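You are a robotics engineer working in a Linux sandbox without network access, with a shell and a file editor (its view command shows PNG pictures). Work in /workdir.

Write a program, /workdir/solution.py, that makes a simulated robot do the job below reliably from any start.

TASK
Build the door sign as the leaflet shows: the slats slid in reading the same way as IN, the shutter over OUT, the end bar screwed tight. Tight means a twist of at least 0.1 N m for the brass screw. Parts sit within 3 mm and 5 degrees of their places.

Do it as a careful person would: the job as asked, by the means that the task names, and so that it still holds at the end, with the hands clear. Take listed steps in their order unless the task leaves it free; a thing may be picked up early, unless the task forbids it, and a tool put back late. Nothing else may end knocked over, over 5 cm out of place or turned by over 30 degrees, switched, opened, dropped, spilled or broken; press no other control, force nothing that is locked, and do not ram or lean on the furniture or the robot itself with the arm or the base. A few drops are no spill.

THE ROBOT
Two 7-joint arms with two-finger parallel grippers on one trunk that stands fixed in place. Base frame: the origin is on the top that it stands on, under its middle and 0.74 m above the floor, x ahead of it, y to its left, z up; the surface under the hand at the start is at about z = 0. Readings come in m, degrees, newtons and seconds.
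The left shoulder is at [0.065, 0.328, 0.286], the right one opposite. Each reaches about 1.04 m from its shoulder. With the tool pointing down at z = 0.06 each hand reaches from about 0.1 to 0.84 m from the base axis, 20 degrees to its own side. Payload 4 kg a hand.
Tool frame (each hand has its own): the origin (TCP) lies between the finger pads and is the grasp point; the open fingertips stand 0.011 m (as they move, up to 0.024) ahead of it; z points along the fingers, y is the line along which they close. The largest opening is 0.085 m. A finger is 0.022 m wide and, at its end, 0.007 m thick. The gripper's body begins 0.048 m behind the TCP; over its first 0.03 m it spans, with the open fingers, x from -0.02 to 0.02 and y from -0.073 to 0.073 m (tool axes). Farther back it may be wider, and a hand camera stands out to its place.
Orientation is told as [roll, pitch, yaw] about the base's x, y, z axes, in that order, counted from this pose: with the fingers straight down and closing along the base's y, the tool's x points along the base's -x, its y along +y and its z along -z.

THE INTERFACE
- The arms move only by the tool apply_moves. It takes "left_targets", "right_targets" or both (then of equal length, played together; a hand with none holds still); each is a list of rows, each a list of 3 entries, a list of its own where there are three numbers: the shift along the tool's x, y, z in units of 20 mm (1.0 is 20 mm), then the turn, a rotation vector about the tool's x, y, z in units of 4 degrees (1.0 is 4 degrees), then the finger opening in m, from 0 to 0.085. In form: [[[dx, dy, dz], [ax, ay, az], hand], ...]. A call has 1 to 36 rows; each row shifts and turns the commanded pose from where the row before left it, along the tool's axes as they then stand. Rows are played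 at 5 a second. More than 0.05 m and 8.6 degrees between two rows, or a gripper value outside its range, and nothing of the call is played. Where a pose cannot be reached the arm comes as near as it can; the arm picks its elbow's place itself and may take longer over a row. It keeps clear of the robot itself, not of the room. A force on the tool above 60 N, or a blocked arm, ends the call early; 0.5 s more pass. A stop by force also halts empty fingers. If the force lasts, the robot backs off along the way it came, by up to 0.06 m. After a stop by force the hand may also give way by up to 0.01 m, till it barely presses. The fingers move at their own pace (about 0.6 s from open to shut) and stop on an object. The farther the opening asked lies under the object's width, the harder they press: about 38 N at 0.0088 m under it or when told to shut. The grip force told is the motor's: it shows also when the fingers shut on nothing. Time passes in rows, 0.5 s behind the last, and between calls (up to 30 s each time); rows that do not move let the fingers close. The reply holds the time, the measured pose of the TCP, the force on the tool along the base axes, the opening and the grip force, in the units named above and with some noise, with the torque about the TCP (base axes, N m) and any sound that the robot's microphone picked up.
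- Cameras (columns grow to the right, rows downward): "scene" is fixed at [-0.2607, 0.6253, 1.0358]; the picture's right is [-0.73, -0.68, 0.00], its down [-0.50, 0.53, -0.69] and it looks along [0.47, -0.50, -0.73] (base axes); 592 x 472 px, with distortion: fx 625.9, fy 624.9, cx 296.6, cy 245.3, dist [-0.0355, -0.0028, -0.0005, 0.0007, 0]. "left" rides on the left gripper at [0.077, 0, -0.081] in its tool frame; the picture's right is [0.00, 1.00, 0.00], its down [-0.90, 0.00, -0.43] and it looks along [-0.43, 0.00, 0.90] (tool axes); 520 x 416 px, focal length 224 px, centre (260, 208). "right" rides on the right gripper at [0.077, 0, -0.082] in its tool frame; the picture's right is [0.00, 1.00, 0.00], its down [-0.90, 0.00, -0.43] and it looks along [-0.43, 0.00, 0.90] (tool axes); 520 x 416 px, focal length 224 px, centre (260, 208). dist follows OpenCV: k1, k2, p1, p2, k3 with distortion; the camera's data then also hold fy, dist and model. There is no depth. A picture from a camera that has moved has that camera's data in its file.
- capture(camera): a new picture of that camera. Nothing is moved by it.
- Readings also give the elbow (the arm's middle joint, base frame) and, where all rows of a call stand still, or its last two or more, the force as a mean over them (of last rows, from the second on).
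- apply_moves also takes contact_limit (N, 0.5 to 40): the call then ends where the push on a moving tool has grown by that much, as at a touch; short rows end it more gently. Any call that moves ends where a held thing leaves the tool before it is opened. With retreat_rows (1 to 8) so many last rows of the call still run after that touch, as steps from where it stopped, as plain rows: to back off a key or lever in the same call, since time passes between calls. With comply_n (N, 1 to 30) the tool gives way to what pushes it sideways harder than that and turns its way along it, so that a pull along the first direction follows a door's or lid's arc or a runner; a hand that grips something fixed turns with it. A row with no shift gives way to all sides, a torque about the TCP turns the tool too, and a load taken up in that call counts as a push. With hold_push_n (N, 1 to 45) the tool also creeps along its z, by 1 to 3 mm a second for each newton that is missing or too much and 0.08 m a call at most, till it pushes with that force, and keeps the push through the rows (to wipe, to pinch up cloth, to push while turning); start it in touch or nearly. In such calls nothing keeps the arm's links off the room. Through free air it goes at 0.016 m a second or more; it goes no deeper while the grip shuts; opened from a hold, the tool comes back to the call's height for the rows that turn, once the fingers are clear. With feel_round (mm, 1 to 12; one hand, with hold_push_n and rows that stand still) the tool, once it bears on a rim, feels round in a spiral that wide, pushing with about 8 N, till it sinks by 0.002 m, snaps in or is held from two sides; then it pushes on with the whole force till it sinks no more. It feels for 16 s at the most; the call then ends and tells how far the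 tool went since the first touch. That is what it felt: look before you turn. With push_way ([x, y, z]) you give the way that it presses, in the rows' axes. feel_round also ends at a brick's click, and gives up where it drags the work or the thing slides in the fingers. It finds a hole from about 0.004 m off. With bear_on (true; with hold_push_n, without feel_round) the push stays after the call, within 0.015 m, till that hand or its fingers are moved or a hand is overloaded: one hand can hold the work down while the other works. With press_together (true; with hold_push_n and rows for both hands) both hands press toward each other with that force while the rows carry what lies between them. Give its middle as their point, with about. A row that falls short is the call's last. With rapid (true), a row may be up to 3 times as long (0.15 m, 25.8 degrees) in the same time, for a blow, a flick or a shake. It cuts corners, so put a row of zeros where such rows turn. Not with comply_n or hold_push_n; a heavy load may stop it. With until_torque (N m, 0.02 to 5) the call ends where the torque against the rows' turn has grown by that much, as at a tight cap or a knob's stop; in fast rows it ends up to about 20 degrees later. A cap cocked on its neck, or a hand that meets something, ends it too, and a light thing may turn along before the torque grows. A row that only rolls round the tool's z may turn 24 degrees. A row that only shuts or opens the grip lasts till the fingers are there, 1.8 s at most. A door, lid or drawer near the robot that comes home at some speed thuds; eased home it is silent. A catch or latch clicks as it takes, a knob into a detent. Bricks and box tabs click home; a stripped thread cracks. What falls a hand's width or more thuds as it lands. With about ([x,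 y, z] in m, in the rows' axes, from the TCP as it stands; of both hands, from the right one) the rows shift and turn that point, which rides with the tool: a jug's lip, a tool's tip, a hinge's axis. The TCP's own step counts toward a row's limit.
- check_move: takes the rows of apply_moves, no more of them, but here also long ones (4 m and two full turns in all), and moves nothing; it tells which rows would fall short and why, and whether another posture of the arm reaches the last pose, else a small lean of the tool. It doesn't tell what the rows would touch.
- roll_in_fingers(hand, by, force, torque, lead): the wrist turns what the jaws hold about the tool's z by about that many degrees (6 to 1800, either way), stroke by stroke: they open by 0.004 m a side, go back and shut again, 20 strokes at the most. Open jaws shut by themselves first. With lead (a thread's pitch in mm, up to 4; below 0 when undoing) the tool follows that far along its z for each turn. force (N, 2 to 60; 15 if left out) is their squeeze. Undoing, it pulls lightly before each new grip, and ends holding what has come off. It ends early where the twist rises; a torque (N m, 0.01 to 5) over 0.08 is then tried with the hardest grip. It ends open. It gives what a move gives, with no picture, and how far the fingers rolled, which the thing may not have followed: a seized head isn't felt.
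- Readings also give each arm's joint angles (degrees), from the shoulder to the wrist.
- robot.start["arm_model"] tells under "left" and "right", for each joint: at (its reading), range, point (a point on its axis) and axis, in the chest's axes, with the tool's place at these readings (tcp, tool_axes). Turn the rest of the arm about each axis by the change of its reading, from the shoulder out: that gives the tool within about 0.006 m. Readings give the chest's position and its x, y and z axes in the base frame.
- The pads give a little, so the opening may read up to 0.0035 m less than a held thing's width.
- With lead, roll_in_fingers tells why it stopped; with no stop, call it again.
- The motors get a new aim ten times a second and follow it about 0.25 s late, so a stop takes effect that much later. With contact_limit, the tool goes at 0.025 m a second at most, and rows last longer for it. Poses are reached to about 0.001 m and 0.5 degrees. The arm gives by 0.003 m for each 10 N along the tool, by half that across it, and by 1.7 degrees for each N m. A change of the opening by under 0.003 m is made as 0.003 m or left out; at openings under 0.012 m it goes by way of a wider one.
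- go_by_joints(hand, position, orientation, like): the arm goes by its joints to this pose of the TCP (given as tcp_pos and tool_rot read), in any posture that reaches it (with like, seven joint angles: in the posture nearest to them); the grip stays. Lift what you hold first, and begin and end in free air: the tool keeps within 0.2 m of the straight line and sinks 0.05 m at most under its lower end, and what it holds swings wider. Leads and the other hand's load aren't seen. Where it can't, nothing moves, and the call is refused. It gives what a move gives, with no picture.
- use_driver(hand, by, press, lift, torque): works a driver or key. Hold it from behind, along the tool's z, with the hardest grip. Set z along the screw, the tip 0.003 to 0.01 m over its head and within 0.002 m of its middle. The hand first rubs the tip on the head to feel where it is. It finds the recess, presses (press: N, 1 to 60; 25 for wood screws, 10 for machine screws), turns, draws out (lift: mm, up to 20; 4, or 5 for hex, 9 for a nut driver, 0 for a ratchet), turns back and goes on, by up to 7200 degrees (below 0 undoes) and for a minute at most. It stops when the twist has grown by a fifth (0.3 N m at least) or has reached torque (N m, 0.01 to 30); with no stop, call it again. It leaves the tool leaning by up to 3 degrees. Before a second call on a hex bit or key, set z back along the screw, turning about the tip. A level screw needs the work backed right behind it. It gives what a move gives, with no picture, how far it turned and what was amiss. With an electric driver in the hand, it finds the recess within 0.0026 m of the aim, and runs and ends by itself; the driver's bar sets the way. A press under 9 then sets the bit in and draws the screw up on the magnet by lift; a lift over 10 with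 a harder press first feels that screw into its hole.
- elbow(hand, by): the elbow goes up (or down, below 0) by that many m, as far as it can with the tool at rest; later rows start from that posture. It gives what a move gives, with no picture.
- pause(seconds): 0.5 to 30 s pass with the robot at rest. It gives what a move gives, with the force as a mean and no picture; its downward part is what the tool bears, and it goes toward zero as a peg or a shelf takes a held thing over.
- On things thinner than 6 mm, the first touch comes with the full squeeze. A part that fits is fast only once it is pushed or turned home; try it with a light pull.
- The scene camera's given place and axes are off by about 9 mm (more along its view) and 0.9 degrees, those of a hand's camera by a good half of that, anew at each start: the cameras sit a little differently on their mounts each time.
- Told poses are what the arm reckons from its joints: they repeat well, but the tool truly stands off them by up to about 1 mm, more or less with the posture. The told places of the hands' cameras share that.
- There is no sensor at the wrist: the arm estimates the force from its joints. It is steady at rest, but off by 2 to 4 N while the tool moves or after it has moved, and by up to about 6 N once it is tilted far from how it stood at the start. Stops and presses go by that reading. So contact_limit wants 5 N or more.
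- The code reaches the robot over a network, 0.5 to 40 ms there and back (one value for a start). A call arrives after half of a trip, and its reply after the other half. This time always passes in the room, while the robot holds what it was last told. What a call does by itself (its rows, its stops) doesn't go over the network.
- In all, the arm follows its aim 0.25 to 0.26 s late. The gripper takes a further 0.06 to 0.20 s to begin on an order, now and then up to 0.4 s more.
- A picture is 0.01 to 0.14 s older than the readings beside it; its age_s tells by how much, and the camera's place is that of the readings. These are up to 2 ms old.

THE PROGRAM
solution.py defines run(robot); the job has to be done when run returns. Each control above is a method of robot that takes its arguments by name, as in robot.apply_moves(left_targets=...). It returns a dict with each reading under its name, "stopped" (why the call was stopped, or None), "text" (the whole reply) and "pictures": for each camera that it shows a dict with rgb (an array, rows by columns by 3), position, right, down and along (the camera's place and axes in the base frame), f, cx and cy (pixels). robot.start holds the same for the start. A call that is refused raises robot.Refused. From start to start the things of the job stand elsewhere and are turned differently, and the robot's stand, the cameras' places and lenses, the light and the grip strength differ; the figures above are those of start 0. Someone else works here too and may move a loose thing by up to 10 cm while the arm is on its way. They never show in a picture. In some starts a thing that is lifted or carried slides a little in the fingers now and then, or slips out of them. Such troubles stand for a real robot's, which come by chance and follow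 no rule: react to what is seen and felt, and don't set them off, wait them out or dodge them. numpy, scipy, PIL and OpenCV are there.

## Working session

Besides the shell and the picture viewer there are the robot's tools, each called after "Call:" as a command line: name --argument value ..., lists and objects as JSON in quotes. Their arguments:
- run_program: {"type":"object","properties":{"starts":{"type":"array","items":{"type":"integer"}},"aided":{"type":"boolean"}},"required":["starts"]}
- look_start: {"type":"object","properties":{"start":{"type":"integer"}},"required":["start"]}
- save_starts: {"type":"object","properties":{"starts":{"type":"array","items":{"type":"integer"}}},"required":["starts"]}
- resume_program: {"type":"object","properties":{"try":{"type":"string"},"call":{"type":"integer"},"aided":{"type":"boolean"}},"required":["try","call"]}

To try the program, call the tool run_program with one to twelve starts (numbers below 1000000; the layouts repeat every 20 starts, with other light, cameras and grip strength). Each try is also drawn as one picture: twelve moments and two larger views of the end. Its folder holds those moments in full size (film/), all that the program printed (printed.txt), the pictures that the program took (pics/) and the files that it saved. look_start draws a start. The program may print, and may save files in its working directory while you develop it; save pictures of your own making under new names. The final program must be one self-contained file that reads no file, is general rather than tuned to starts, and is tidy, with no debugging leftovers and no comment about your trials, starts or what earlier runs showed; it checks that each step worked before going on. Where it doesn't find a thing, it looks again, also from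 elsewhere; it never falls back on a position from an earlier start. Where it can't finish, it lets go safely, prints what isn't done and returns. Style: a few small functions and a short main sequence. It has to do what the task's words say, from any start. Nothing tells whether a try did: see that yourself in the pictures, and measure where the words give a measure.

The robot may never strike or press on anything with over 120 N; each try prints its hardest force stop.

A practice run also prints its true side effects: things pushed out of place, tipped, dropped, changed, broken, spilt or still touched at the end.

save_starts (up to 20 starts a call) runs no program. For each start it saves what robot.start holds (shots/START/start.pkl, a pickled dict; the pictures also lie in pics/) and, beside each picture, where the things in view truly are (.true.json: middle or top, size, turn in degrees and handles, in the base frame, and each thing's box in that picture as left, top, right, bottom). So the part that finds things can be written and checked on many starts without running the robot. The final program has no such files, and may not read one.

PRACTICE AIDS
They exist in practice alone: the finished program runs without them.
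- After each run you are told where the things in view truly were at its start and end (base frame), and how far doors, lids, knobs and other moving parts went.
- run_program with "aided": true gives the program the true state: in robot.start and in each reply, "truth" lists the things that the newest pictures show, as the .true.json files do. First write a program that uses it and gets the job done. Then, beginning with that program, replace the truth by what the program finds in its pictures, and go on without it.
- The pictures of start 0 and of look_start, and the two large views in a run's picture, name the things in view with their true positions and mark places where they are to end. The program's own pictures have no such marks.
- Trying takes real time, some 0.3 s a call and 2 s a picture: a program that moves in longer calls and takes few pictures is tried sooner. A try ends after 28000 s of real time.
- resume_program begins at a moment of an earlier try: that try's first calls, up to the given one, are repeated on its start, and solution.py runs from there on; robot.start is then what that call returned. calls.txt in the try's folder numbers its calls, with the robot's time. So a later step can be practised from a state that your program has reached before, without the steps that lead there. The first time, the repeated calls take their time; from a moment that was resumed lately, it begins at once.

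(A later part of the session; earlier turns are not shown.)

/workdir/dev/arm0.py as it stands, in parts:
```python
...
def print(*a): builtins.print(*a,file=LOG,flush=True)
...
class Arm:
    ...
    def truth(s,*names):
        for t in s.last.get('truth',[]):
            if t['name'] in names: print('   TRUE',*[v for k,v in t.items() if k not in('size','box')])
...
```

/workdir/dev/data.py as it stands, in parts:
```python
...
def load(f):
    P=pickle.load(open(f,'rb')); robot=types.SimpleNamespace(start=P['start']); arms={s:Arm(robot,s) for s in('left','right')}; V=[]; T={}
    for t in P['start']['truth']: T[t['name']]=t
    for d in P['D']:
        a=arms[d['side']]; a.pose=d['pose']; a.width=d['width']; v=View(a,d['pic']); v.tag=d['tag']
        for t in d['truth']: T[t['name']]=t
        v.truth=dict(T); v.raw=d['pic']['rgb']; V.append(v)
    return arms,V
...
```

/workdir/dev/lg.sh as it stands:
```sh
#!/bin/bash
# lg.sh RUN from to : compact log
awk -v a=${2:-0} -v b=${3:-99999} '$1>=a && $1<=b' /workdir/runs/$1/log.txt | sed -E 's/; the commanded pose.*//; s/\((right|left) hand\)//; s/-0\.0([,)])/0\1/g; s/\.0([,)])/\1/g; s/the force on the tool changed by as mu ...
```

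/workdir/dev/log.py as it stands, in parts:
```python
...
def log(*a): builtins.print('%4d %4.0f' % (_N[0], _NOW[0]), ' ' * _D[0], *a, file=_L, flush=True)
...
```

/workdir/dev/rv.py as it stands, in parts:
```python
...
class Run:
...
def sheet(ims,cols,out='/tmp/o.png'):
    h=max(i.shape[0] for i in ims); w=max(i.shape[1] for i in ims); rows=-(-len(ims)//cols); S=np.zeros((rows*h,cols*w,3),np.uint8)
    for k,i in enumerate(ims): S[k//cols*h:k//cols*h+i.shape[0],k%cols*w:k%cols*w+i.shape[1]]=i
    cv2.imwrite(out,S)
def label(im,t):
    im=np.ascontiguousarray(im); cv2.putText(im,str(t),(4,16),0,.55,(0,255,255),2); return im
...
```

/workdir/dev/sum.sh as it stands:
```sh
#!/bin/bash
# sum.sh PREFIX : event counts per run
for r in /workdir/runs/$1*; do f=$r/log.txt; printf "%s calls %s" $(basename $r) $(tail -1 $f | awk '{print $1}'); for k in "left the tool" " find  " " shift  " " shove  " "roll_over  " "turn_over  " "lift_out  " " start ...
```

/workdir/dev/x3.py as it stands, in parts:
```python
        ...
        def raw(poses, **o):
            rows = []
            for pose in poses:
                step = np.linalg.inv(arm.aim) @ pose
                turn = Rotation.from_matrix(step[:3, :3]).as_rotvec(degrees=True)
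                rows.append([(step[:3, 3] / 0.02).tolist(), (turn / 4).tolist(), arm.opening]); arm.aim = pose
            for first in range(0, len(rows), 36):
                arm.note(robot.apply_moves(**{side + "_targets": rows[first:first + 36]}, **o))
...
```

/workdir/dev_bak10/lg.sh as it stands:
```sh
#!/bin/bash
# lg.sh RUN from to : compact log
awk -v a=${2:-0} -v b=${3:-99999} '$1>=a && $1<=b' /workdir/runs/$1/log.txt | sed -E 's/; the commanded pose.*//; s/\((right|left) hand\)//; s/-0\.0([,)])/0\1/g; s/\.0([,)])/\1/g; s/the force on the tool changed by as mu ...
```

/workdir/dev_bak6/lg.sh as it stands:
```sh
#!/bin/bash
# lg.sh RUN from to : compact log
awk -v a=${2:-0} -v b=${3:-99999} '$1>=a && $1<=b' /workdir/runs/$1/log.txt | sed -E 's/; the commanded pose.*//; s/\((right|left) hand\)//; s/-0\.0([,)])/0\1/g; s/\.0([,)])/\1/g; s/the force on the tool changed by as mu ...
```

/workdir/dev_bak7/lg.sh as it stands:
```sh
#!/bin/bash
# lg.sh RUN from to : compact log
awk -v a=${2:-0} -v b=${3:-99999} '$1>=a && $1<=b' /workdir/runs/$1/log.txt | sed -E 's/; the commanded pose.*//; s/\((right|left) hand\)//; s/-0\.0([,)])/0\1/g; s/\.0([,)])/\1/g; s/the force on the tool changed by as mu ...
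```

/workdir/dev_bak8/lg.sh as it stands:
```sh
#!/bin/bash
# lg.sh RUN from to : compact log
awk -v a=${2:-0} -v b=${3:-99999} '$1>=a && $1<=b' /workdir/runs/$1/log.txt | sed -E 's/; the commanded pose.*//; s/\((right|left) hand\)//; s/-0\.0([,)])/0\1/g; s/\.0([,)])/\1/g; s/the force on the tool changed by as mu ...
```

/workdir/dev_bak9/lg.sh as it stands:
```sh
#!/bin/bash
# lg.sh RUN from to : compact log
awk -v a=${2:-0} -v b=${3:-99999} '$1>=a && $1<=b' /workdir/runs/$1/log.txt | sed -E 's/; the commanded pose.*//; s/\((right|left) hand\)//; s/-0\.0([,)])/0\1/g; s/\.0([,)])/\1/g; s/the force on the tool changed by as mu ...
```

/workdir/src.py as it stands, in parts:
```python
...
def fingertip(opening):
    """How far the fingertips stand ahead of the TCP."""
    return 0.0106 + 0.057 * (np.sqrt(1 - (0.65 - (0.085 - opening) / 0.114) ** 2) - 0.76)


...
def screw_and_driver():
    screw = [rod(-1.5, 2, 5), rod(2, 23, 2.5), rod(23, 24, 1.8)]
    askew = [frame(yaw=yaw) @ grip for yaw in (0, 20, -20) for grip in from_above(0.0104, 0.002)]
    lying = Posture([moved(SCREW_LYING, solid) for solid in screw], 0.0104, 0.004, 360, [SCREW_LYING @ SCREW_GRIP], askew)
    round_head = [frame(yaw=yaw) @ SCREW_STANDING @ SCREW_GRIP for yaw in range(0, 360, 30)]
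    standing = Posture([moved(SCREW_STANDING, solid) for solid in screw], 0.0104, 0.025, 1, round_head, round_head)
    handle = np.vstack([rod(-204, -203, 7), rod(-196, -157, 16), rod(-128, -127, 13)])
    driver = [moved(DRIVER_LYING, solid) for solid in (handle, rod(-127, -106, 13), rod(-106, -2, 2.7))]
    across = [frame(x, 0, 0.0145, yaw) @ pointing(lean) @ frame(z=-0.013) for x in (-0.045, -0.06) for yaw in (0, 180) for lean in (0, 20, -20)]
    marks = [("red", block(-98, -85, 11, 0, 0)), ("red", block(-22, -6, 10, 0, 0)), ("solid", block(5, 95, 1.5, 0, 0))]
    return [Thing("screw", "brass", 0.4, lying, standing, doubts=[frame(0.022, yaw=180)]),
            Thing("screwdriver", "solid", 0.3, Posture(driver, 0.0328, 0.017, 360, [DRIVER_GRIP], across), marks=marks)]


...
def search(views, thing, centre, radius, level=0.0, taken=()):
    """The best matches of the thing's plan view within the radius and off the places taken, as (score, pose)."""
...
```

View /tmp/o.png

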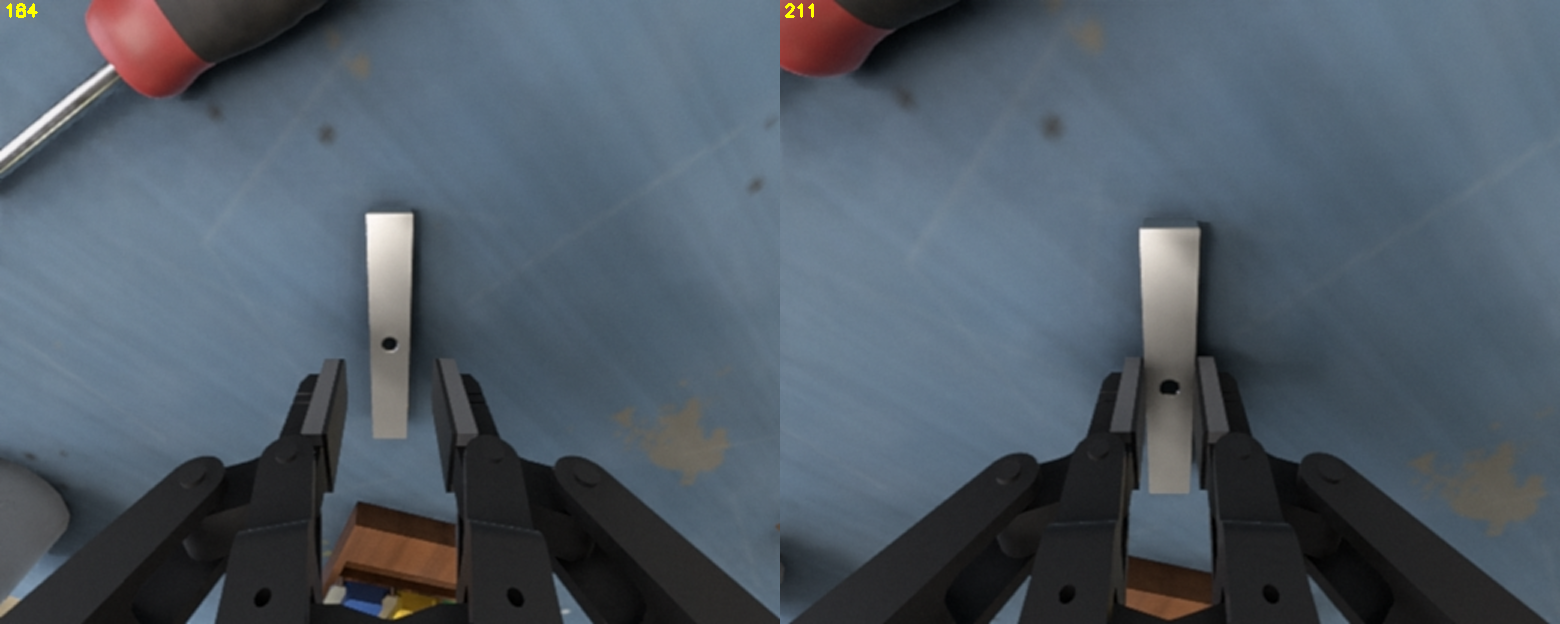

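```bash
cd /workdir; for f in runs/06[0-4]*/log.txt runs/05*/log.txt; do s=$(grep -E "close_on +. end bar" $f | sed -E 's/ +/ /g' | awk '{printf "%s%s/%s/%s ", $4, substr($9,1,1), $10, $11}'); [ -n "$s" ] && echo "$(echo $f | cut -d/ -f2) $s"; done | cut -c1-260; grep -E "left the tool|passed its limit" runs/064*/log.txt | sed -E 's/ +/ /g; s/runs\/064_start//; s/\/log.txt//; s/; the comm.*//' | awk '{print $1,$2,$7,$9,$10,$11,$12,$13,$14,$15}' | grep -E ",3[0-9]\.[0-9]," | head -20
```

```text
064_start100 RT/w17.1/f31.7 
064_start101 RF/w30.8/f0.0 RT/w16.8/f25.9 
064_start102 LT/w16.7/f39.7 
064_start106 RT/w16.8/f19.9 RT/w15.9/f19.6 LT/w15.9/f19.7 LF/w30.9/f0.0 LT/w16.8/f19.6 LF/w30.9/f0.1 LT/w15.9/f19.4 LT/w15.6/f19.6 LT/w15.9/f19.6 LF/w30.9/f0.0 LF/w30.9/f0.0 LT/w16.8/f19.6 
064_start107 LT/w16.8/f27.7 
064_start109 LT/w17.2/f43.7 
064_start110 RT/w16.8/f20.7 
064_start114 RT/w17.2/f26.7 
064_start115 LT/w17.3/f33.2 
064_start116 LT/w17.2/f39.8 
064_start118 RT/w16.8/f23.5 
064_start119 LT/w17.1/f42.0 
051_start1 RT/w16.8/f39.0 RT/w16.8/f38.7 RT/w16.8/f38.3 
051_start14 RT/w16.8/f34.3 RT/w16.8/f35.1 RT/w16.0/f35.0 RT/w16.0/f34.9 
051_start17 LT/w17.1/f43.2 RT/w16.1/f42.6 RT/w16.1/f43.0 RF/w30.8/f0.0 RT/w16.1/f42.4 
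051_start7 LT/w16.8/f40.9 LT/w16.8/f40.9 LF/w30.8/f0.1 LT/w16.8/f40.5 LF/w30.8/f0.0 LT/w16.8/f40.9 LT/w16.1/f40.8 
052_start1 RT/w16.8/f38.7 RT/w16.0/f38.9 RF/w31.2/f0.2 RF/w31.2/f0.4 RF/w31.2/f0.1 RF/w31.2/f0.0 RF/w30.7/f0.1 RF/w31.2/f0.0 RF/w30.7/f0.1 RF/w31.2/f0.0 RF/w30.7/f0.0 RF/w31.2/f0.1 RF/w30.7/f0.0 RF/w31.2/f0.1 RF/w30.7/f0.0 RF/w31.2/f0.0 RF/w31.2/f0.1 RF/w30.7/
052_start10 RT/w16.9/f20.7 RT/w16.9/f21.1 RT/w16.9/f20.7 RT/w16.9/f21.0 
052_start14 RT/w17.2/f35.3 RT/w16.8/f35.2 RF/w31.2/f0.1 RT/w17.2/f34.7 RT/w16.8/f34.6 
052_start6 RT/w16.8/f32.6 RT/w16.8/f32.8 RT/w16.8/f32.3 RT/w16.0/f32.5 
053_start1 RF/w31.2/f0.1 RF/w31.2/f0.3 RF/w31.2/f0.1 RF/w30.7/f0.2 RF/w31.2/f0.1 RF/w30.7/f0.2 RF/w30.7/f0.1 RF/w31.2/f0.0 RF/w31.2/f0.0 RF/w30.7/f0.2 RF/w30.7/f0.2 RF/w31.2/f0.7 RF/w30.7/f0.0 RF/w31.2/f0.0 RF/w31.2/f0.0 RF/w31.2/f0.0 RF/w31.2/f0.6 RF/w30.7/f0
054_start1 RF/w31.2/f0.1 RF/w31.2/f0.5 
055_start1 RF/w31.2/f0.0 
056_start1 RT/w16.8/f38.7 RT/w16.8/f38.9 RT/w17.3/f38.9 
058_start1 RT/w16.0/f37.9 RT/w17.3/f39.0 RT/w16.0/f38.5 RT/w16.8/f38.4 
059_start0 RT/w16.8/f37.7 LF/w30.7/f0.1 LF/w30.7/f0.0 LF/w30.7/f0.1 LF/w30.7/f0.0 LF/w30.7/f0.1 LF/w30.7/f0.1 LF/w30.7/f0.0 LF/w30.7/f0.1 LF/w30.7/f0.1 LF/w30.7/f0.2 LF/w30.7/f0.0 LF/w30.7/f0.1 LF/w30.7/f0.0 LF/w30.7/f0.1 LF/w30.7/f0.0 LF/w30.7/f0.1 LF/w30.7/f
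059_start11 RT/w16.8/f35.9 RT/w16.8/f35.7 
059_start12 RT/w17.2/f22.0 
059_start13 RT/w16.8/f30.3 
059_start2 LT/w16.8/f25.1 
059_start3 LT/w17.2/f37.3 
059_start4 RT/w16.8/f20.5 
059_start5 RT/w17.2/f23.5 
059_start8 LT/w17.2/f33.5 
101: 186 (325.0,-423.3,36.2,44.5) (324.4,-423.6,39.3,44.4) w0.0 stopped in row 1 (right
106: 349 (266.6,-151.9,36.2,-150.3) (267.3,-152.2,38.9,-150.3) w0.0 stopped in row 2 (left
106: 526 (187.4,-93.3,36.2,-90.1) (187.1,-93.3,39.2,-90.0) w0.0 stopped in row 1 (left
```

```bash
cd /workdir; dev/sum.sh 064; for r in 106; do W=190 dev/lg.sh 064_start$r 364 600 | awk '/stand_screw/{exit} 1' | grep -v -E "route|posture|locate|follow|hole v[0-9]+ None|bring|pick|lower_bar" | head -70; done
```

```text
064_start100 calls 682 | left the 2 | find 10 | shift 11 | shove 0 | roll_ove 0 | turn_ove 0 | lift_out 0 | start_in 3 | stroke 1 | drive 1 | put_asid 2 | steady . 2 | close_on 0 | elbow 18 | ! 3
064_start101 calls 480 | left the 0 | find 1 | shift 4 | shove 0 | roll_ove 0 | turn_ove 0 | lift_out 0 | start_in 3 | stroke 1 | drive 1 | put_asid 0 | steady . 0 | close_on 1 | elbow 4 | ! 1
064_start102 calls 616 | left the 0 | find 1 | shift 4 | shove 0 | roll_ove 0 | turn_ove 0 | lift_out 0 | start_in 3 | stroke 2 | drive 1 | put_asid 0 | steady . 0 | close_on 0 | elbow 17 | ! 2
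064_start106 calls 951 | left the 6 | find 11 | shift 5 | shove 0 | roll_ove 2 | turn_ove 0 | lift_out 1 | start_in 3 | stroke 3 | drive 1 | put_asid 2 | steady . 1 | close_on 5 | elbow 20 | ! 6
064_start107 calls 729 | left the 0 | find 7 | shift 10 | shove 0 | roll_ove 0 | turn_ove 0 | lift_out 0 | start_in 3 | stroke 1 | drive 1 | put_asid 0 | steady . 0 | close_on 0 | elbow 12 | ! 0
064_start109 calls 571 | left the 2 | find 2 | shift 4 | shove 0 | roll_ove 0 | turn_ove 0 | lift_out 0 | start_in 3 | stroke 1 | drive 1 | put_asid 0 | steady . 0 | close_on 0 | elbow 15 | ! 2
064_start110 calls 629 | left the 0 | find 0 | shift 4 | shove 0 | roll_ove 0 | turn_ove 0 | lift_out 0 | start_in 3 | stroke 3 | drive 1 | put_asid 1 | steady . 1 | close_on 0 | elbow 11 | ! 0
064_start114 calls 525 | left the 0 | find 0 | shift 4 | shove 0 | roll_ove 0 | turn_ove 0 | lift_out 0 | start_in 3 | stroke 1 | drive 1 | put_asid 0 | steady . 0 | close_on 0 | elbow 16 | ! 0
064_start115 calls 535 | left the 0 | find 1 | shift 3 | shove 0 | roll_ove 0 | turn_ove 0 | lift_out 0 | start_in 3 | stroke 2 | drive 1 | put_asid 0 | steady . 0 | close_on 1 | elbow 7 | ! 0
064_start116 calls 741 | left the 0 | find 0 | shift 3 | shove 0 | roll_ove 0 | turn_ove 0 | lift_out 0 | start_in 3 | stroke 4 | drive 3 | put_asid 2 | steady . 0 | close_on 0 | elbow 9 | ! 0
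064_start118 calls 778 | left the 5 | find 4 | shift 6 | shove 0 | roll_ove 0 | turn_ove 0 | lift_out 0 | start_in 4 | stroke 4 | drive 1 | put_asid 2 | steady . 2 | close_on 0 | elbow 13 | ! 5
064_start119 calls 516 | left the 0 | find 0 | shift 3 | shove 0 | roll_ove 0 | turn_ove 0 | lift_out 0 | start_in 3 | stroke 1 | drive 1 | put_asid 0 | steady . 0 | close_on 0 | elbow 13 | ! 0
366 538 hole v366 [2.87, 0.422]
366 538 hole v366 [-0.941, 0.427]
366 538 confirm v366 end bar OK s0.90 (271.3,-152.1,0,29.6) true(-2.9,-0.5,8,-0.6) tilt180
368 540 hole v368 [-0.574, 0.317]
368 540 confirm v368 end bar OK s0.87 (271.8,-151.9,0,29.5) true(-3.5,-0.4,8,-0.5) tilt180
371 543 hole v371 [-1.269, 0.039]
371 543 confirm v371 end bar OK s0.65 (272.3,-152.1,0,29.4) true(-3.8,-0.1,8,-0.4) tilt180
371 543 close_on L end bar (0,0,36.2,0) OK w16.8 f19.6
371 543 carry L (291.1,20.4,51.9,32.5)
373 546 ! l wanted (291.1,20.4,61.8,32.5) at (289.3,-64.8,61.4,30.9) w0.0 stopped in row 5 : the held thing left the tool
374 548 find end bar
387 561 carry NO 
389 566 hole v389 [2.911, 0.595]
389 566 hole v389 [2.926, 0.573]
389 566 confirm v389 end bar OK s0.93 (311,-151.6,0,31) true(-2.4,-0.2,8,0) tilt180
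391 567 hole v391 [-0.554, 0.351]
391 567 confirm v391 end bar OK s0.87 (311.8,-151,0,31) true(-3.4,-0.3,8,0) tilt180
396 575 close_on L end bar (0,0,36.2,0) NO w30.9 f0.1
397 577 find end bar
412 595 hole v412 [3.225, 0.6]
412 595 hole v412 [3.224, 0.591]
412 595 confirm v412 end bar OK s0.93 (310,-149.8,0,31.1) true(-3,-3.1,8,-0.1) tilt180
414 596 hole v414 [-1.225, 0.272]
414 596 confirm v414 end bar OK s0.87 (310.6,-149.4,0,31.1) true(-3.7,-3.1,8,-0.1) tilt180
417 599 hole v417 [-1.412, -0.088]
417 599 confirm v417 end bar OK s0.62 (311.3,-148.9,0,31) true(-4.4,-0.9,8,0) tilt180
417 599 close_on L end bar (0,0,36.2,0) OK w15.9 f19.4
417 599 carry L (292,19.9,51.9,33.2)
419 603 carry OK 
420 603 confirm v420 board OK s0.62 (242.6,93.1,0,-56.9) true(1.1,-0.3,12,-0.1) tilt0
420 603 hole v420 [0.884, 2.768]
420 603 steady L v420 OK [[0, 0.93], [-2.25, 0.1], [-0.25, 0.96], [5, 0.09], [0, 0.91]] true(-3.4,-0.7,7.8,-0.1) tilt 180
420 603 hole v417 [0.008, -0.201]
426 611 inspect 0.07 0 -> v426 na(-20.7,36.1,22,0) ho(-20.2,0,22,0) sh(-60.3,-36,27,-180) en(69.3,0.3,21,90)
426 611 hole v426 [-3.589, -0.461]
426 611 feel 0.04
429 616 touch l [-0.1, 0, 8.2] tip 30.2 w0.0
430 617 feel -> 0.03018 
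430 617 lift_out end bar
435 624 put_aside end bar
435 624 lay L (393.6,93.5,0,-60)
435 624 carry L (375.9,125,31.5,-60)
438 630 carry OK 
444 636 hole v444 [-3.321, 0.04]
444 636 hole v444 [3.362, -0.057]
444 636 confirm v444 end bar OK s0.93 (393.6,94.5,0,-60.4) true(0.1,-0.8,8,0.4) tilt180
446 638 hole v446 [4.027, -0.103]
446 638 confirm v446 end bar OK s0.89 (393.8,93.8,0,-60.2) true(-0.5,-0.6,8,0.2) tilt180
449 642 hole v449 [-0.851, -0.108]
449 642 confirm v449 end bar OK s0.65 (394.2,93.4,0,-60.3) true(-2,-0.2,8,0.3) tilt180
449 642 close_on L end bar (0,0,36.2,0) OK w15.6 f19.6
449 642 carry L (293,18.3,51.9,-146.7)
450 643 ! l wanted (393.8,93.8,63,-60.2) at (393.5,94.4,63.4,-60.1) w0.0 stopped in row 5 : the held thing left the tool
451 644 find end bar
463 656 carry NO 
467 664 confirm v467 end bar OK s1.00 (399.9,99.7,0,-60.6) true(2.4,-1.2,9,179.6) tilt90
469 666 confirm v469 end bar OK s0.91 (399.4,100.1,0,-60.6) true(2.9,-1,9,179.6) tilt90
472 669 confirm v472 end bar OK s0.79 (399.6,100.8,0,-60.6) true(3.1,-0.1,9,-0.4) tilt91
472 669 close_on L end bar (0,0,36.2,0) OK w15.9 f19.6
472 669 carry L (292.5,17.5,51.9,-146.9)
475 674 elbow left [31, 35, -20, 114, 20, 34, 46] 
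476 676 carry OK 
477 676 confirm v477 board OK s0.62 (242.2,93.1,0,-56) true(1.3,0.1,12,-1) tilt0
477 676 hole v477 [0.798, -2.272]
477 676 steady L v477 OK [[-0.5, 0.95], [-7, 0.19], [6, 0.17], [8, 0.33], [1, 0.95]] true(2.6,1,8.7,14.5) tilt 90
477 676 roll_over L end bar
477 676 carry L (180.8,-88.9,36.8,-90)
479 679 carry OK 
484 691 find end bar
499 710 hole v499 [-2.285, 0.162]
```

```bash
cd /workdir; cat > /tmp/a.py <<'E'
import sys; sys.path.insert(0,'/workdir/dev')
from rv import *
R=Run('064_start106')
ims=[]
for n in (257,260,346,368,371,417,281,284):
    v=R[n]; im=v.raw[100:340,200:320,::-1]
    ims.append(label(cv2.resize(im,None,fx=3.3,fy=3.3,interpolation=cv2.INTER_CUBIC),'%d tilt %s'%(n,v.truth['end bar']['tilt'])))
sheet(ims,4)
print(R.V[-1]['truth']['end bar'])
E
python3 /tmp/a.py
```

```text
{'name': 'end bar', 'centre': [0.281, 0.036, 0.018], 'size': [0.017, 0.112, 0.016], 'yaw': -66.0, 'tilt': 0, 'foot_top_z': [0.01, 0.026]}
```

View /tmp/o.png

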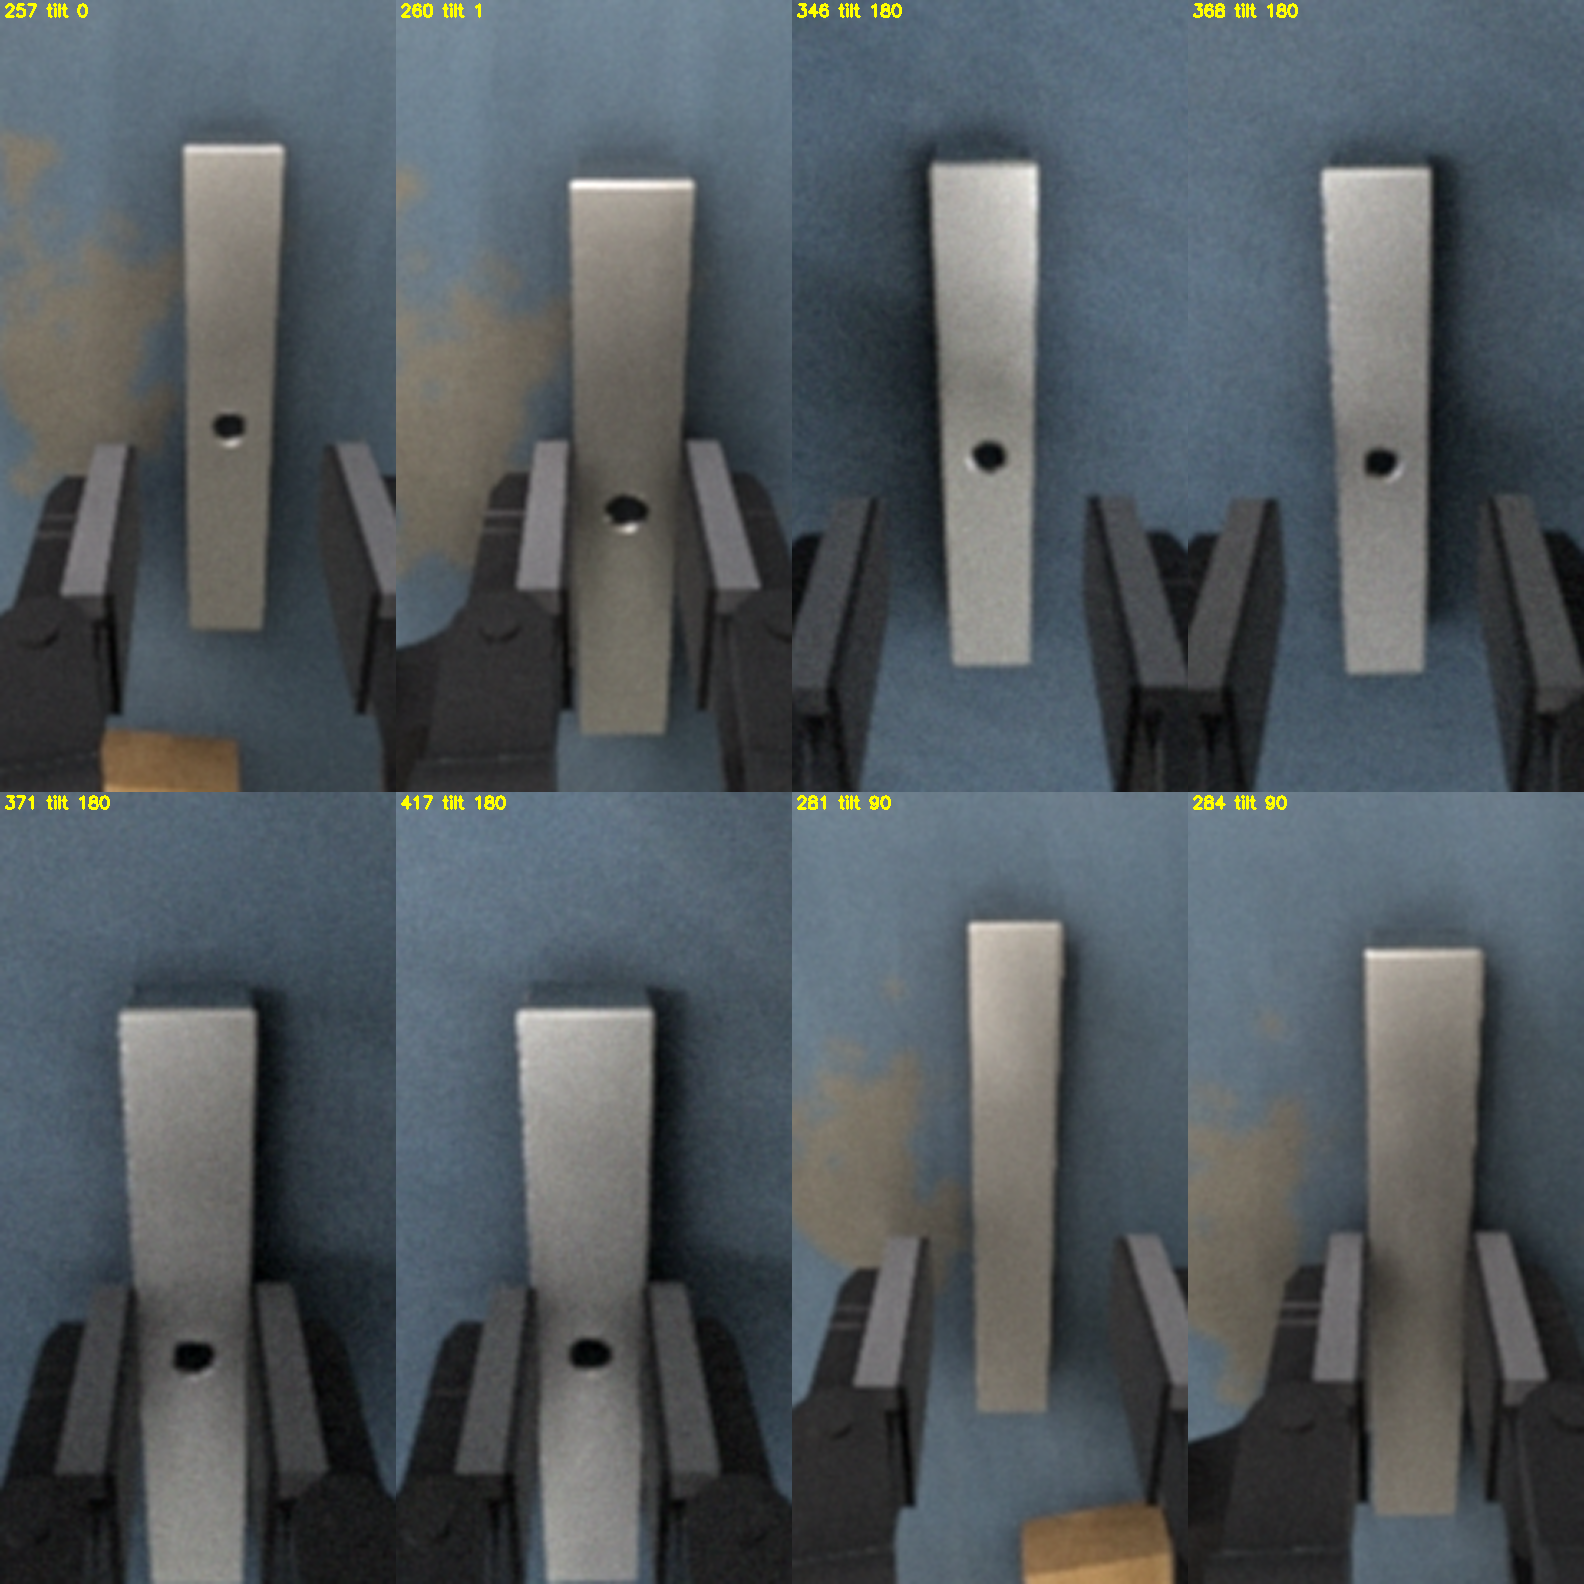

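```bash
cd /workdir; cat > /tmp/a.py <<'E'
import sys,re; sys.path.insert(0,'/workdir/dev')
from rv import *
for d in sorted(glob.glob('/workdir/runs/064*')):
    V={v['n']:v for v in pickle.load(open(d+'/views.pkl','rb'))}
    out=[]
    for l in open(d+'/log.txt'):
        if re.search(r'close_on +. end bar.*True',l):
            v=V[int(l.split()[0])]; out.append('%s tip %.1f w%.1f'%(v['side'][0],(v['pose'][2,3]-fingertip(v['width']))*1e3,v['width']*1e3))
        if 'feel ->' in l: out.append('feel %.1f'%(float(l.split()[-1])*1e3))
        if 'touch' in l and re.search(r'w1[5-7]\.',l): out.append('T'+' '.join(l.split()[4:9]))
    print(d[-3:],' | '.join(out))
E
python3 /tmp/a.py
```

```text
100 r tip 10.4 w17.1 | T[0.4, -0.0, 1.2] tip 27.3 | feel 26.2 | feel 35.6 | feel 30.3
101 r tip 10.5 w16.8 | T[-0.4, -0.1, 0.5] tip 26.7 | feel 25.5 | feel 35.0 | feel 29.4
102 l tip 11.0 w16.7 | feel 25.6 | feel 35.1 | feel 29.9
106 r tip 11.2 w16.8 | r tip 12.2 w15.9 | l tip 11.8 w15.9 | l tip 11.6 w16.8 | l tip 12.0 w15.9 | feel 30.2 | l tip 12.7 w15.6 | l tip 12.6 w15.9 | l tip 12.6 w16.8 | feel 25.2 | feel 35.7 | feel 30.4
107 l tip 12.0 w16.8 | feel 26.1 | feel 35.7 | feel 30.1
109 l tip 11.4 w17.2 | feel 25.7 | feel 35.3 | feel 29.8
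110 r tip 11.4 w16.8 | feel 25.8 | feel 34.9 | feel 29.7
114 r tip 12.3 w17.2 | feel 25.7 | feel 35.4 | feel 29.8
115 l tip 11.0 w17.3 | feel 25.6 | feel 35.1 | feel 29.8
116 l tip 11.8 w17.2 | feel 25.9 | feel 35.2 | feel 27.0 | feel 27.0 | feel 29.8
118 r tip 12.5 w16.8 | feel 25.8 | feel 35.2 | feel 29.7
119 l tip 13.1 w17.1 | feel 25.7 | feel 35.1 | feel 29.9
```

```bash
cd /workdir; W=200 dev/lg.sh 064_start116 255 560 | grep -v -E "route|posture|locate|pick|elbow" | sed -E 's/ standing//' | awk '/follow.*screw/ {n++; if (n%3) next} {print}' | head -120
```

```text
256 414 confirm v256 screw NO s0.20 (276.8,-44.2,0,-157.2) true(-0.5,-0.3,4,62.2) tilt82
256 414 close_on L screw (-11.5,0,25,0.0 p50) OK w10.4 f40.0
256 414 carry L (277.8,154.9,0,-121.1)
260 421 carry OK 
261 421 confirm v261 board OK s0.86 (197.8,109.7,0,28.9) true(0.3,0.2,12,0.1) tilt0
261 421 hole v261 [-0.088, -0.031]
261 421 steady L v261 OK [24,23.4][[0, 0.66], [0, 0.56], [-8, 0.53], [-0.25, 0.39], [-0.25, 0.71]] true(10.2,-0.9,4.1,27.0 p47) tilt 32
261 421 bring -> [L,(74.5,2.6,49.3,-150.0 p-82)] 
269 431 follow [v269] OK s0.88 (197.9,109.8,0,28.8) true(0.2,0.1,12,0.2) tilt0
269 431 inspect 0.07 0 -> v269 na(-20.4,35.3,22,0) ho(-20.6,0,22,0) sh(-61.1,-35.9,27,-180) en(69.8,0.2,18,-90) sc(69.8,0.2,22,-134)
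269 431 feel 0.04
273 438 touch l [0.5, -0.3, 13.2] tip 35.2 w0.0
274 439 feel -> 0.03518 
274 439 roll_down 
280 449 touch l [0.1, -0.5, 3.2] tip 26.2 w20.0
284 462 roll 180.0 xyz [0.2587, 0.1433, 0.0528] q7 56.6 
290 488 roll 180.0 xyz [0.2577, 0.1436, 0.0512] q7 36.0 
295 504 roll 180.0 xyz [0.2587, 0.1437, 0.0539] q7 50.6 
301 522 roll 180.0 xyz [0.2592, 0.144, 0.0529] q7 49.4 
307 539 roll 180.0 xyz [0.2584, 0.1436, 0.0517] q7 48.8 
313 556 roll 180.0 xyz [0.259, 0.144, 0.0535] q7 49.4 
319 573 roll 180.0 xyz [0.2588, 0.144, 0.0528] q7 48.5 
325 591 roll 180.0 xyz [0.2592, 0.1439, 0.0521] q7 48.0 
331 601 roll 0.0 xyz [0.2597, 0.1435, 0.0551] q7 -64.5 the grip shut on nothing
334 612 roll 180.0 xyz [0.2589, 0.144, 0.0529] q7 47.8 
340 656 roll 180.0 xyz [0.2581, 0.1438, 0.0511] q7 47.5 
346 695 roll 83.0 xyz [0.2587, 0.1439, 0.0515] q7 -50.6 the twist at the wrist rose to the torque asked for
349 720 roll 3.0 xyz [0.2594, 0.1438, 0.0511] q7 -59.7 the twist at the wrist rose to the torque asked for
356 730 follow [v356] OK s0.85 (197.3,109.6,0,28.8) true(-0.1,0.5,12,0.2) tilt0
356 730 inspect 0.07 0 -> v356 na(-19.9,36.2,22,0) ho(-18.4,-0.1,21,0) sh(-59.7,-35.5,27,-180) en(70.7,-0.3,18,-90) sc(70.7,-0.3,17,76)
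356 730 tighten screwdriver
356 730 bring screwdriver None
356 730 shift screwdriver [800] -> [1.557,L,(-49.4,0,26.7,180.0 p-20),(197.3,-190.4,0,180)] 
360 737 confirm v360 screwdriver OK s0.79 (266.1,298.7,0,-179.2) true(2.1,-0.3,15,0.2) tilt0
362 738 confirm v362 screwdriver OK s0.55 (266.8,299.1,0,-179.4) true(2.8,0.1,15,0.4) tilt0
365 742 confirm v365 screwdriver OK s0.71 (266.9,298.7,0,-179.9) true(2.9,-0.3,15,-0.1) tilt1
365 742 close_on L screwdriver (-49.4,0,26.7,180.0 p-20) OK w33.2 f39.9
365 742 lay L (197.3,-190.4,0,180)
365 742 carry L (247,-190.4,26.6,-0.0 p-20)
371 754 carry OK 
375 759 bring -> [L,(108.9,-14.6,166,-132.0 p12)] 
375 759 bring screwdriver None
381 770 confirm v381 screwdriver OK s0.83 (195.7,-191.5,0,179.3) true(-0.3,0.5,15,0.7) tilt0
383 771 confirm v383 screwdriver OK s0.84 (196.3,-191.3,0,179.4) true(0.3,0.8,15,0.6) tilt0
386 775 confirm v386 screwdriver OK s0.72 (196.5,-191.3,0,179.4) true(0.5,0.7,15,0.6) tilt0
386 775 close_on L screwdriver (-78.6,0,23.4,0.0 p55) OK w33.6 f39.6
386 775 carry L (331.8,197.9,181.9,-58.2 p-32)
390 782 carry OK 
391 782 confirm v391 board OK s0.75 (197.7,102.7,0,28.8) true(2.9,6.8,12,0.2) tilt0
391 782 steady L v391 OK [[-0.25, 0.52], [0, 0.28], [0.75, 0.89], [5.5, 0.43], [-8, 0.18]] true(0.3,1,15.4,64.6 p82) tilt 87
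391 782 bring -> [L,(139.4,31.4,102,-87.0 p-87)] 
391 782 drive L (139.4,31.4,102,-87.0 p-87)
391 782 gauge_tip L (139.4,31.4,102,-87.0 p-87)
394 787 touch l [0.1, -0.6, 8.4] tip 159.9 w33.6
396 789 hole v396 [0.35, -0.338]
396 789 gauge_tip OK 
399 791 hole v399 [-4.855, -0.9]
399 791 stroke L (259.6,141.3,0,-106.2)
401 796 touch l [-0.1, -0.4, 5.8] tip 189.7 w33.6
407 802 follow [v407] OK s0.93 (196.9,110.3,0,28.8) true(-0.1,-0.3,12,0.2) tilt0 Fz10 Mz0.35 tip29.8 screw 76 z17 foot 29
416 811 follow [v416] OK s0.94 (196.7,110.8,0,28.9) true(-0.2,-0.9,12,0.1) tilt0 Fz8 Mz0.15 tip29.8 screw 76 z17 foot 29
425 820 follow [v425] OK s1.00 (196.5,109.6,0,28.6) true(0.6,0.1,12,0.4) tilt0 Fz10 Mz0.36 tip29.7 screw 76 z17 foot 29
434 829 follow [v434] OK s0.92 (196.7,110.4,0,28.3) true(0.1,-0.5,12,0.7) tilt0 Fz10 Mz0.28 tip29.8 screw 76 z17 foot 30
439 836 stroke NO 
439 836 gauge_tip L (139.4,31.4,102,-87.0 p-87)
442 843 touch l [1.1, 0.4, 7.8] tip 159.7 w33.6
444 845 hole v444 [-0.263, -0.228]
444 845 gauge_tip OK 
447 848 hole v447 [0.971, 1.231]
447 848 stroke L (259.6,141.7,0,-106)
449 853 touch l [-0.8, -0.2, 4.0] tip 187.7 w33.6
452 856 follow [v452] OK s0.94 (197,110.1,0,28.7) true(0,-0.1,12,0.3) tilt0 Fz8 Mz0.25 tip28.0 screw 76 z17 foot 28
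459 862 follow [v459] OK s0.90 (196.6,111.1,0,29.1) true(-0.2,-1.1,12,-0.1) tilt0 Fz8 Mz0.26 tip26.8 screw 76 z17 foot 27
465 867 follow [v465] OK s0.94 (152.9,85.7,0,28.8) true(50.3,0.1,12,0.2) tilt0 Fz6 Mz0.69 tip26.8 screw 54 z17 foot 27
467 870 stroke OK 
467 870 drive OK 
467 870 lay L (196.5,-191.3,0,179.4)
467 870 carry L (276,-192.1,23.6,179.6 p55)
472 879 carry OK 
481 890 follow [v481] OK s0.81 (152.7,85.7,0,28.6) true(51.5,-0.3,12,0.4) tilt0
481 890 inspect 0.07 0 -> v481 na(-19.9,36.2,22,0) ho(-19.2,0.4,22,0) sh(-60.6,-35,27,-180) en(69.8,0.2,18,-90) sc(69.4,-0.7,17,54)
481 890 feel 0.037
485 897 touch l [-0.3, -0.2, 5.0] tip 27.0 w0.0
486 898 feel -> 0.02698 
486 898 bring screwdriver None
492 906 confirm v492 screwdriver OK s0.88 (197.2,-191.1,0,178.9) true(0.2,0.9,15,1.1) tilt0
494 907 confirm v494 screwdriver OK s0.84 (197.9,-191.3,0,179.2) true(0.9,0.7,15,0.8) tilt0
497 911 confirm v497 screwdriver OK s0.79 (197.6,-191.4,0,178.9) true(0.6,0.6,15,0.1) tilt2
497 911 close_on L screwdriver (-78.6,0,23.4,0.0 p55) OK w33.2 f39.5
497 911 carry L (290.1,176.3,181.9,-28.4 p-32)
502 920 carry OK 
503 920 confirm v503 board NO s0.19 (152.7,85.7,0,28.6) true(51.5,-0.3,12,0.4) tilt0
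503 920 put_aside screwdriver
503 920 lay L (194.6,-191.5,0,180)
503 920 carry L (273.6,-191.5,23.2,-180.0 p55)
508 929 carry OK 
516 940 follow [v516] OK s0.88 (197.6,109.9,0,28.6) true(0.4,0,12,0.4) tilt0
516 940 inspect 0.07 0 -> v516 na(-19.9,36.2,22,0) ho(-19.2,0.4,22,0) sh(-60.6,-35,27,-180) en(69.8,0.2,18,-90) sc(69.4,-0.7,17,54)
516 940 clear_lane 
516 940 bring -> [L,(133.8,29.6,102,-57.0 p-87)] 
516 940 bring screwdriver None
519 945 confirm v519 screwdriver OK s0.84 (194.7,-192.9,0,179.2) true(-0.3,0.1,15,0.8) tilt0
521 947 confirm v521 screwdriver OK s0.80 (195.6,-192.7,0,179.1) true(0.6,0.3,15,0.9) tilt0
524 950 confirm v524 screwdriver OK s0.63 (194.8,-192.6,0,178.7) true(-0.2,0.4,15,0.3) tilt2
524 950 close_on L screwdriver (-78.6,0,23.4,0.0 p55) OK w33.6 f39.7
524 950 carry L (332.4,197.7,181.9,-58.4 p-32)
528 958 carry OK 
529 958 confirm v529 board OK s0.74 (198,102.4,0,28.6) true(3.6,6.7,12,0.4) tilt0
529 958 steady L v529 OK [[-0.25, 0.39], [0, 0.27], [0.75, 0.88], [2, 0.37], [-6.5, 0.25]] true(-0.6,0,15.1,18.1 p86) tilt 87
529 958 bring -> [L,(139.4,31.4,102,-87.0 p-87)] 
529 958 drive L (139.4,31.4,102,-87.0 p-87)
529 958 gauge_tip L (139.4,31.4,102,-87.0 p-87)
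532 963 touch l [1.2, 0.1, 7.7] tip 159.9 w33.2
534 965 hole v534 [-0.01, -0.268]
534 965 gauge_tip OK 
537 968 hole v537 [-4.912, -1.05]
537 968 stroke L (259.9,140.9,0,-106.4)
539 973 touch l [-0.3, 1.1, 3.8] tip 187.7 w33.2
545 979 follow [v545] OK s0.87 (197.3,110,0,28.7) true(0.6,-0.3,12,0.3) tilt0 Fz8 Mz0.21 tip27.8 screw 54 z17 foot 28
554 988 follow [v554] OK s0.94 (156.2,78.2,0,28.7) true(52,7.8,12,0.3) tilt0 Fz6 Mz0.12 tip27.5 screw 54 z17 foot 27
```

```bash
cd /workdir; cat > /tmp/a.py <<'E'
import re,glob,numpy as np
for d in sorted(glob.glob('/workdir/runs/06[1-4]*')):
    cur=None
    for l in open(d+'/log.txt'):
        if re.search(r' stroke +[LR] ',l): cur=[]; side=l.split()[3]
        m=re.search(r'OK|True s[\d.]+ \(([-\d.]+),([-\d.]+),[-\d.]+,([-\d.]+)\).*Fz(-?\d+) Mz(-?[\d.]+) tip([\d.]+) screw (-?\d+) z\d+ foot (\d+)',l)
        if m and cur is not None and m.group(1): cur.append([float(x) for x in m.groups()])
        if re.search(r'stroke -> ',l) and cur:
            a=np.array(cur); print(d[-12:],side,l.split()[-1][0],'F%d'%a[:,3].mean(),' '.join('%d:%d%s'%(a[0,6]-r[6],r[4]*100,'*%d'%(a[0,2]-r[2]) if abs(a[0,2]-r[2])>1.5 else '') for r in a)); cur=None
E
python3 /tmp/a.py
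```

```text
s/063_start4 R F F5 0:0 0:-5 0:15 -4:7 4:-11 12:-2 20:2 28:-10 36:-8 44:-4 52:-6 60:0
s/063_start4 R F F6 0:-7 8:-23 16:-4 24:-11 32:-6 40:2 43:-2 47:6 55:1 63:1 70:20 78:40
s/063_start4 R T F6 0:37 2:45*6
064_start100 R T F6 0:5 7:18 15:27 17:33*6
064_start101 R T F7 0:-11 0:0 0:1 7:40 14:34 22:25 26:39*4 28:15*10
064_start102 R F F4 0:9 0:10 0:20 0:21 0:13 0:22 0:14 0:20 0:1 0:15 4:22 11:43
064_start102 R T F5 0:46 6:52*2 7:46*9
064_start106 R F F5 0:11 0:21 0:8 0:-7 0:7 0:1 0:6 0:-26 0:-15 0:5 0:-15 0:-6
064_start106 R F F5 0:20 0:28 0:11 0:12 0:-2 0:0 0:7 0:1 0:-14 0:-6 0:-5 0:-13
064_start106 R T F6 0:11 0:12 0:10 0:-2 0:-7 -1:2 2:13 10:15 18:8 25:27 32:33 33:40*8
064_start107 L T F7 0:11 0:13 0:16 -1:27 1:38 9:43 17:43 25:52 25:35*7
064_start109 R T F2 0:-6 0:13 0:23 0:28 0:32 0:22 0:19 0:30 0:33 7:38 14:76
064_start110 L F F3 0:34 0:39 0:32 0:31 0:34 0:23 0:37 0:39 0:32 0:23 1:45 7:30
064_start110 L F F7 0:31 0:17 0:22 0:27 0:22 0:22 0:15 0:12 0:21 0:25 0:33 0:16
064_start110 L T F5 0:51 8:69
064_start114 L T F4 0:18 8:2 15:35 19:30*3 25:34*5
064_start115 R F F3 0:5 0:7 0:-1 0:9 -4:-3 2:-5 8:-24 15:-5 19:-5 26:-7 34:-2 41:15
064_start115 R T F3 0:28 7:48 12:37*3 13:16*9
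064_start116 L F F9 0:21 0:35 0:36 0:28 0:15 0:15 0:25 0:36 0:22 0:6 0:28 0:26
064_start116 L T F7 0:25 0:21 0:24 0:26 7:46 14:48 22:69
064_start116 L T F6 0:19 0:21 0:13 0:22 0:12 0:27 2:55 8:50*1 10:37*7
064_start116 L T F6 0:4 0:28 0:20 0:-10 0:14 0:21 0:26 0:16 0:37 0:15 2:64*5
064_start118 R F F2 0:18 0:20 0:39 0:8 0:10 -3:13 5:12 -347:5 -339:25 -331:15 -323:5 -315:10
064_start118 R F F3 0:1 8:14 16:27 24:2 32:0 40:10 48:17 56:27 64:16 72:32 78:28 82:13
064_start118 R F F2 0:13
064_start118 R T F4 0:31 1:21 8:31 16:68
064_start119 R T F4 0:-5 0:-12 0:-7 0:-1 0:1 0:2 4:23 12:22 20:36 28:56
```

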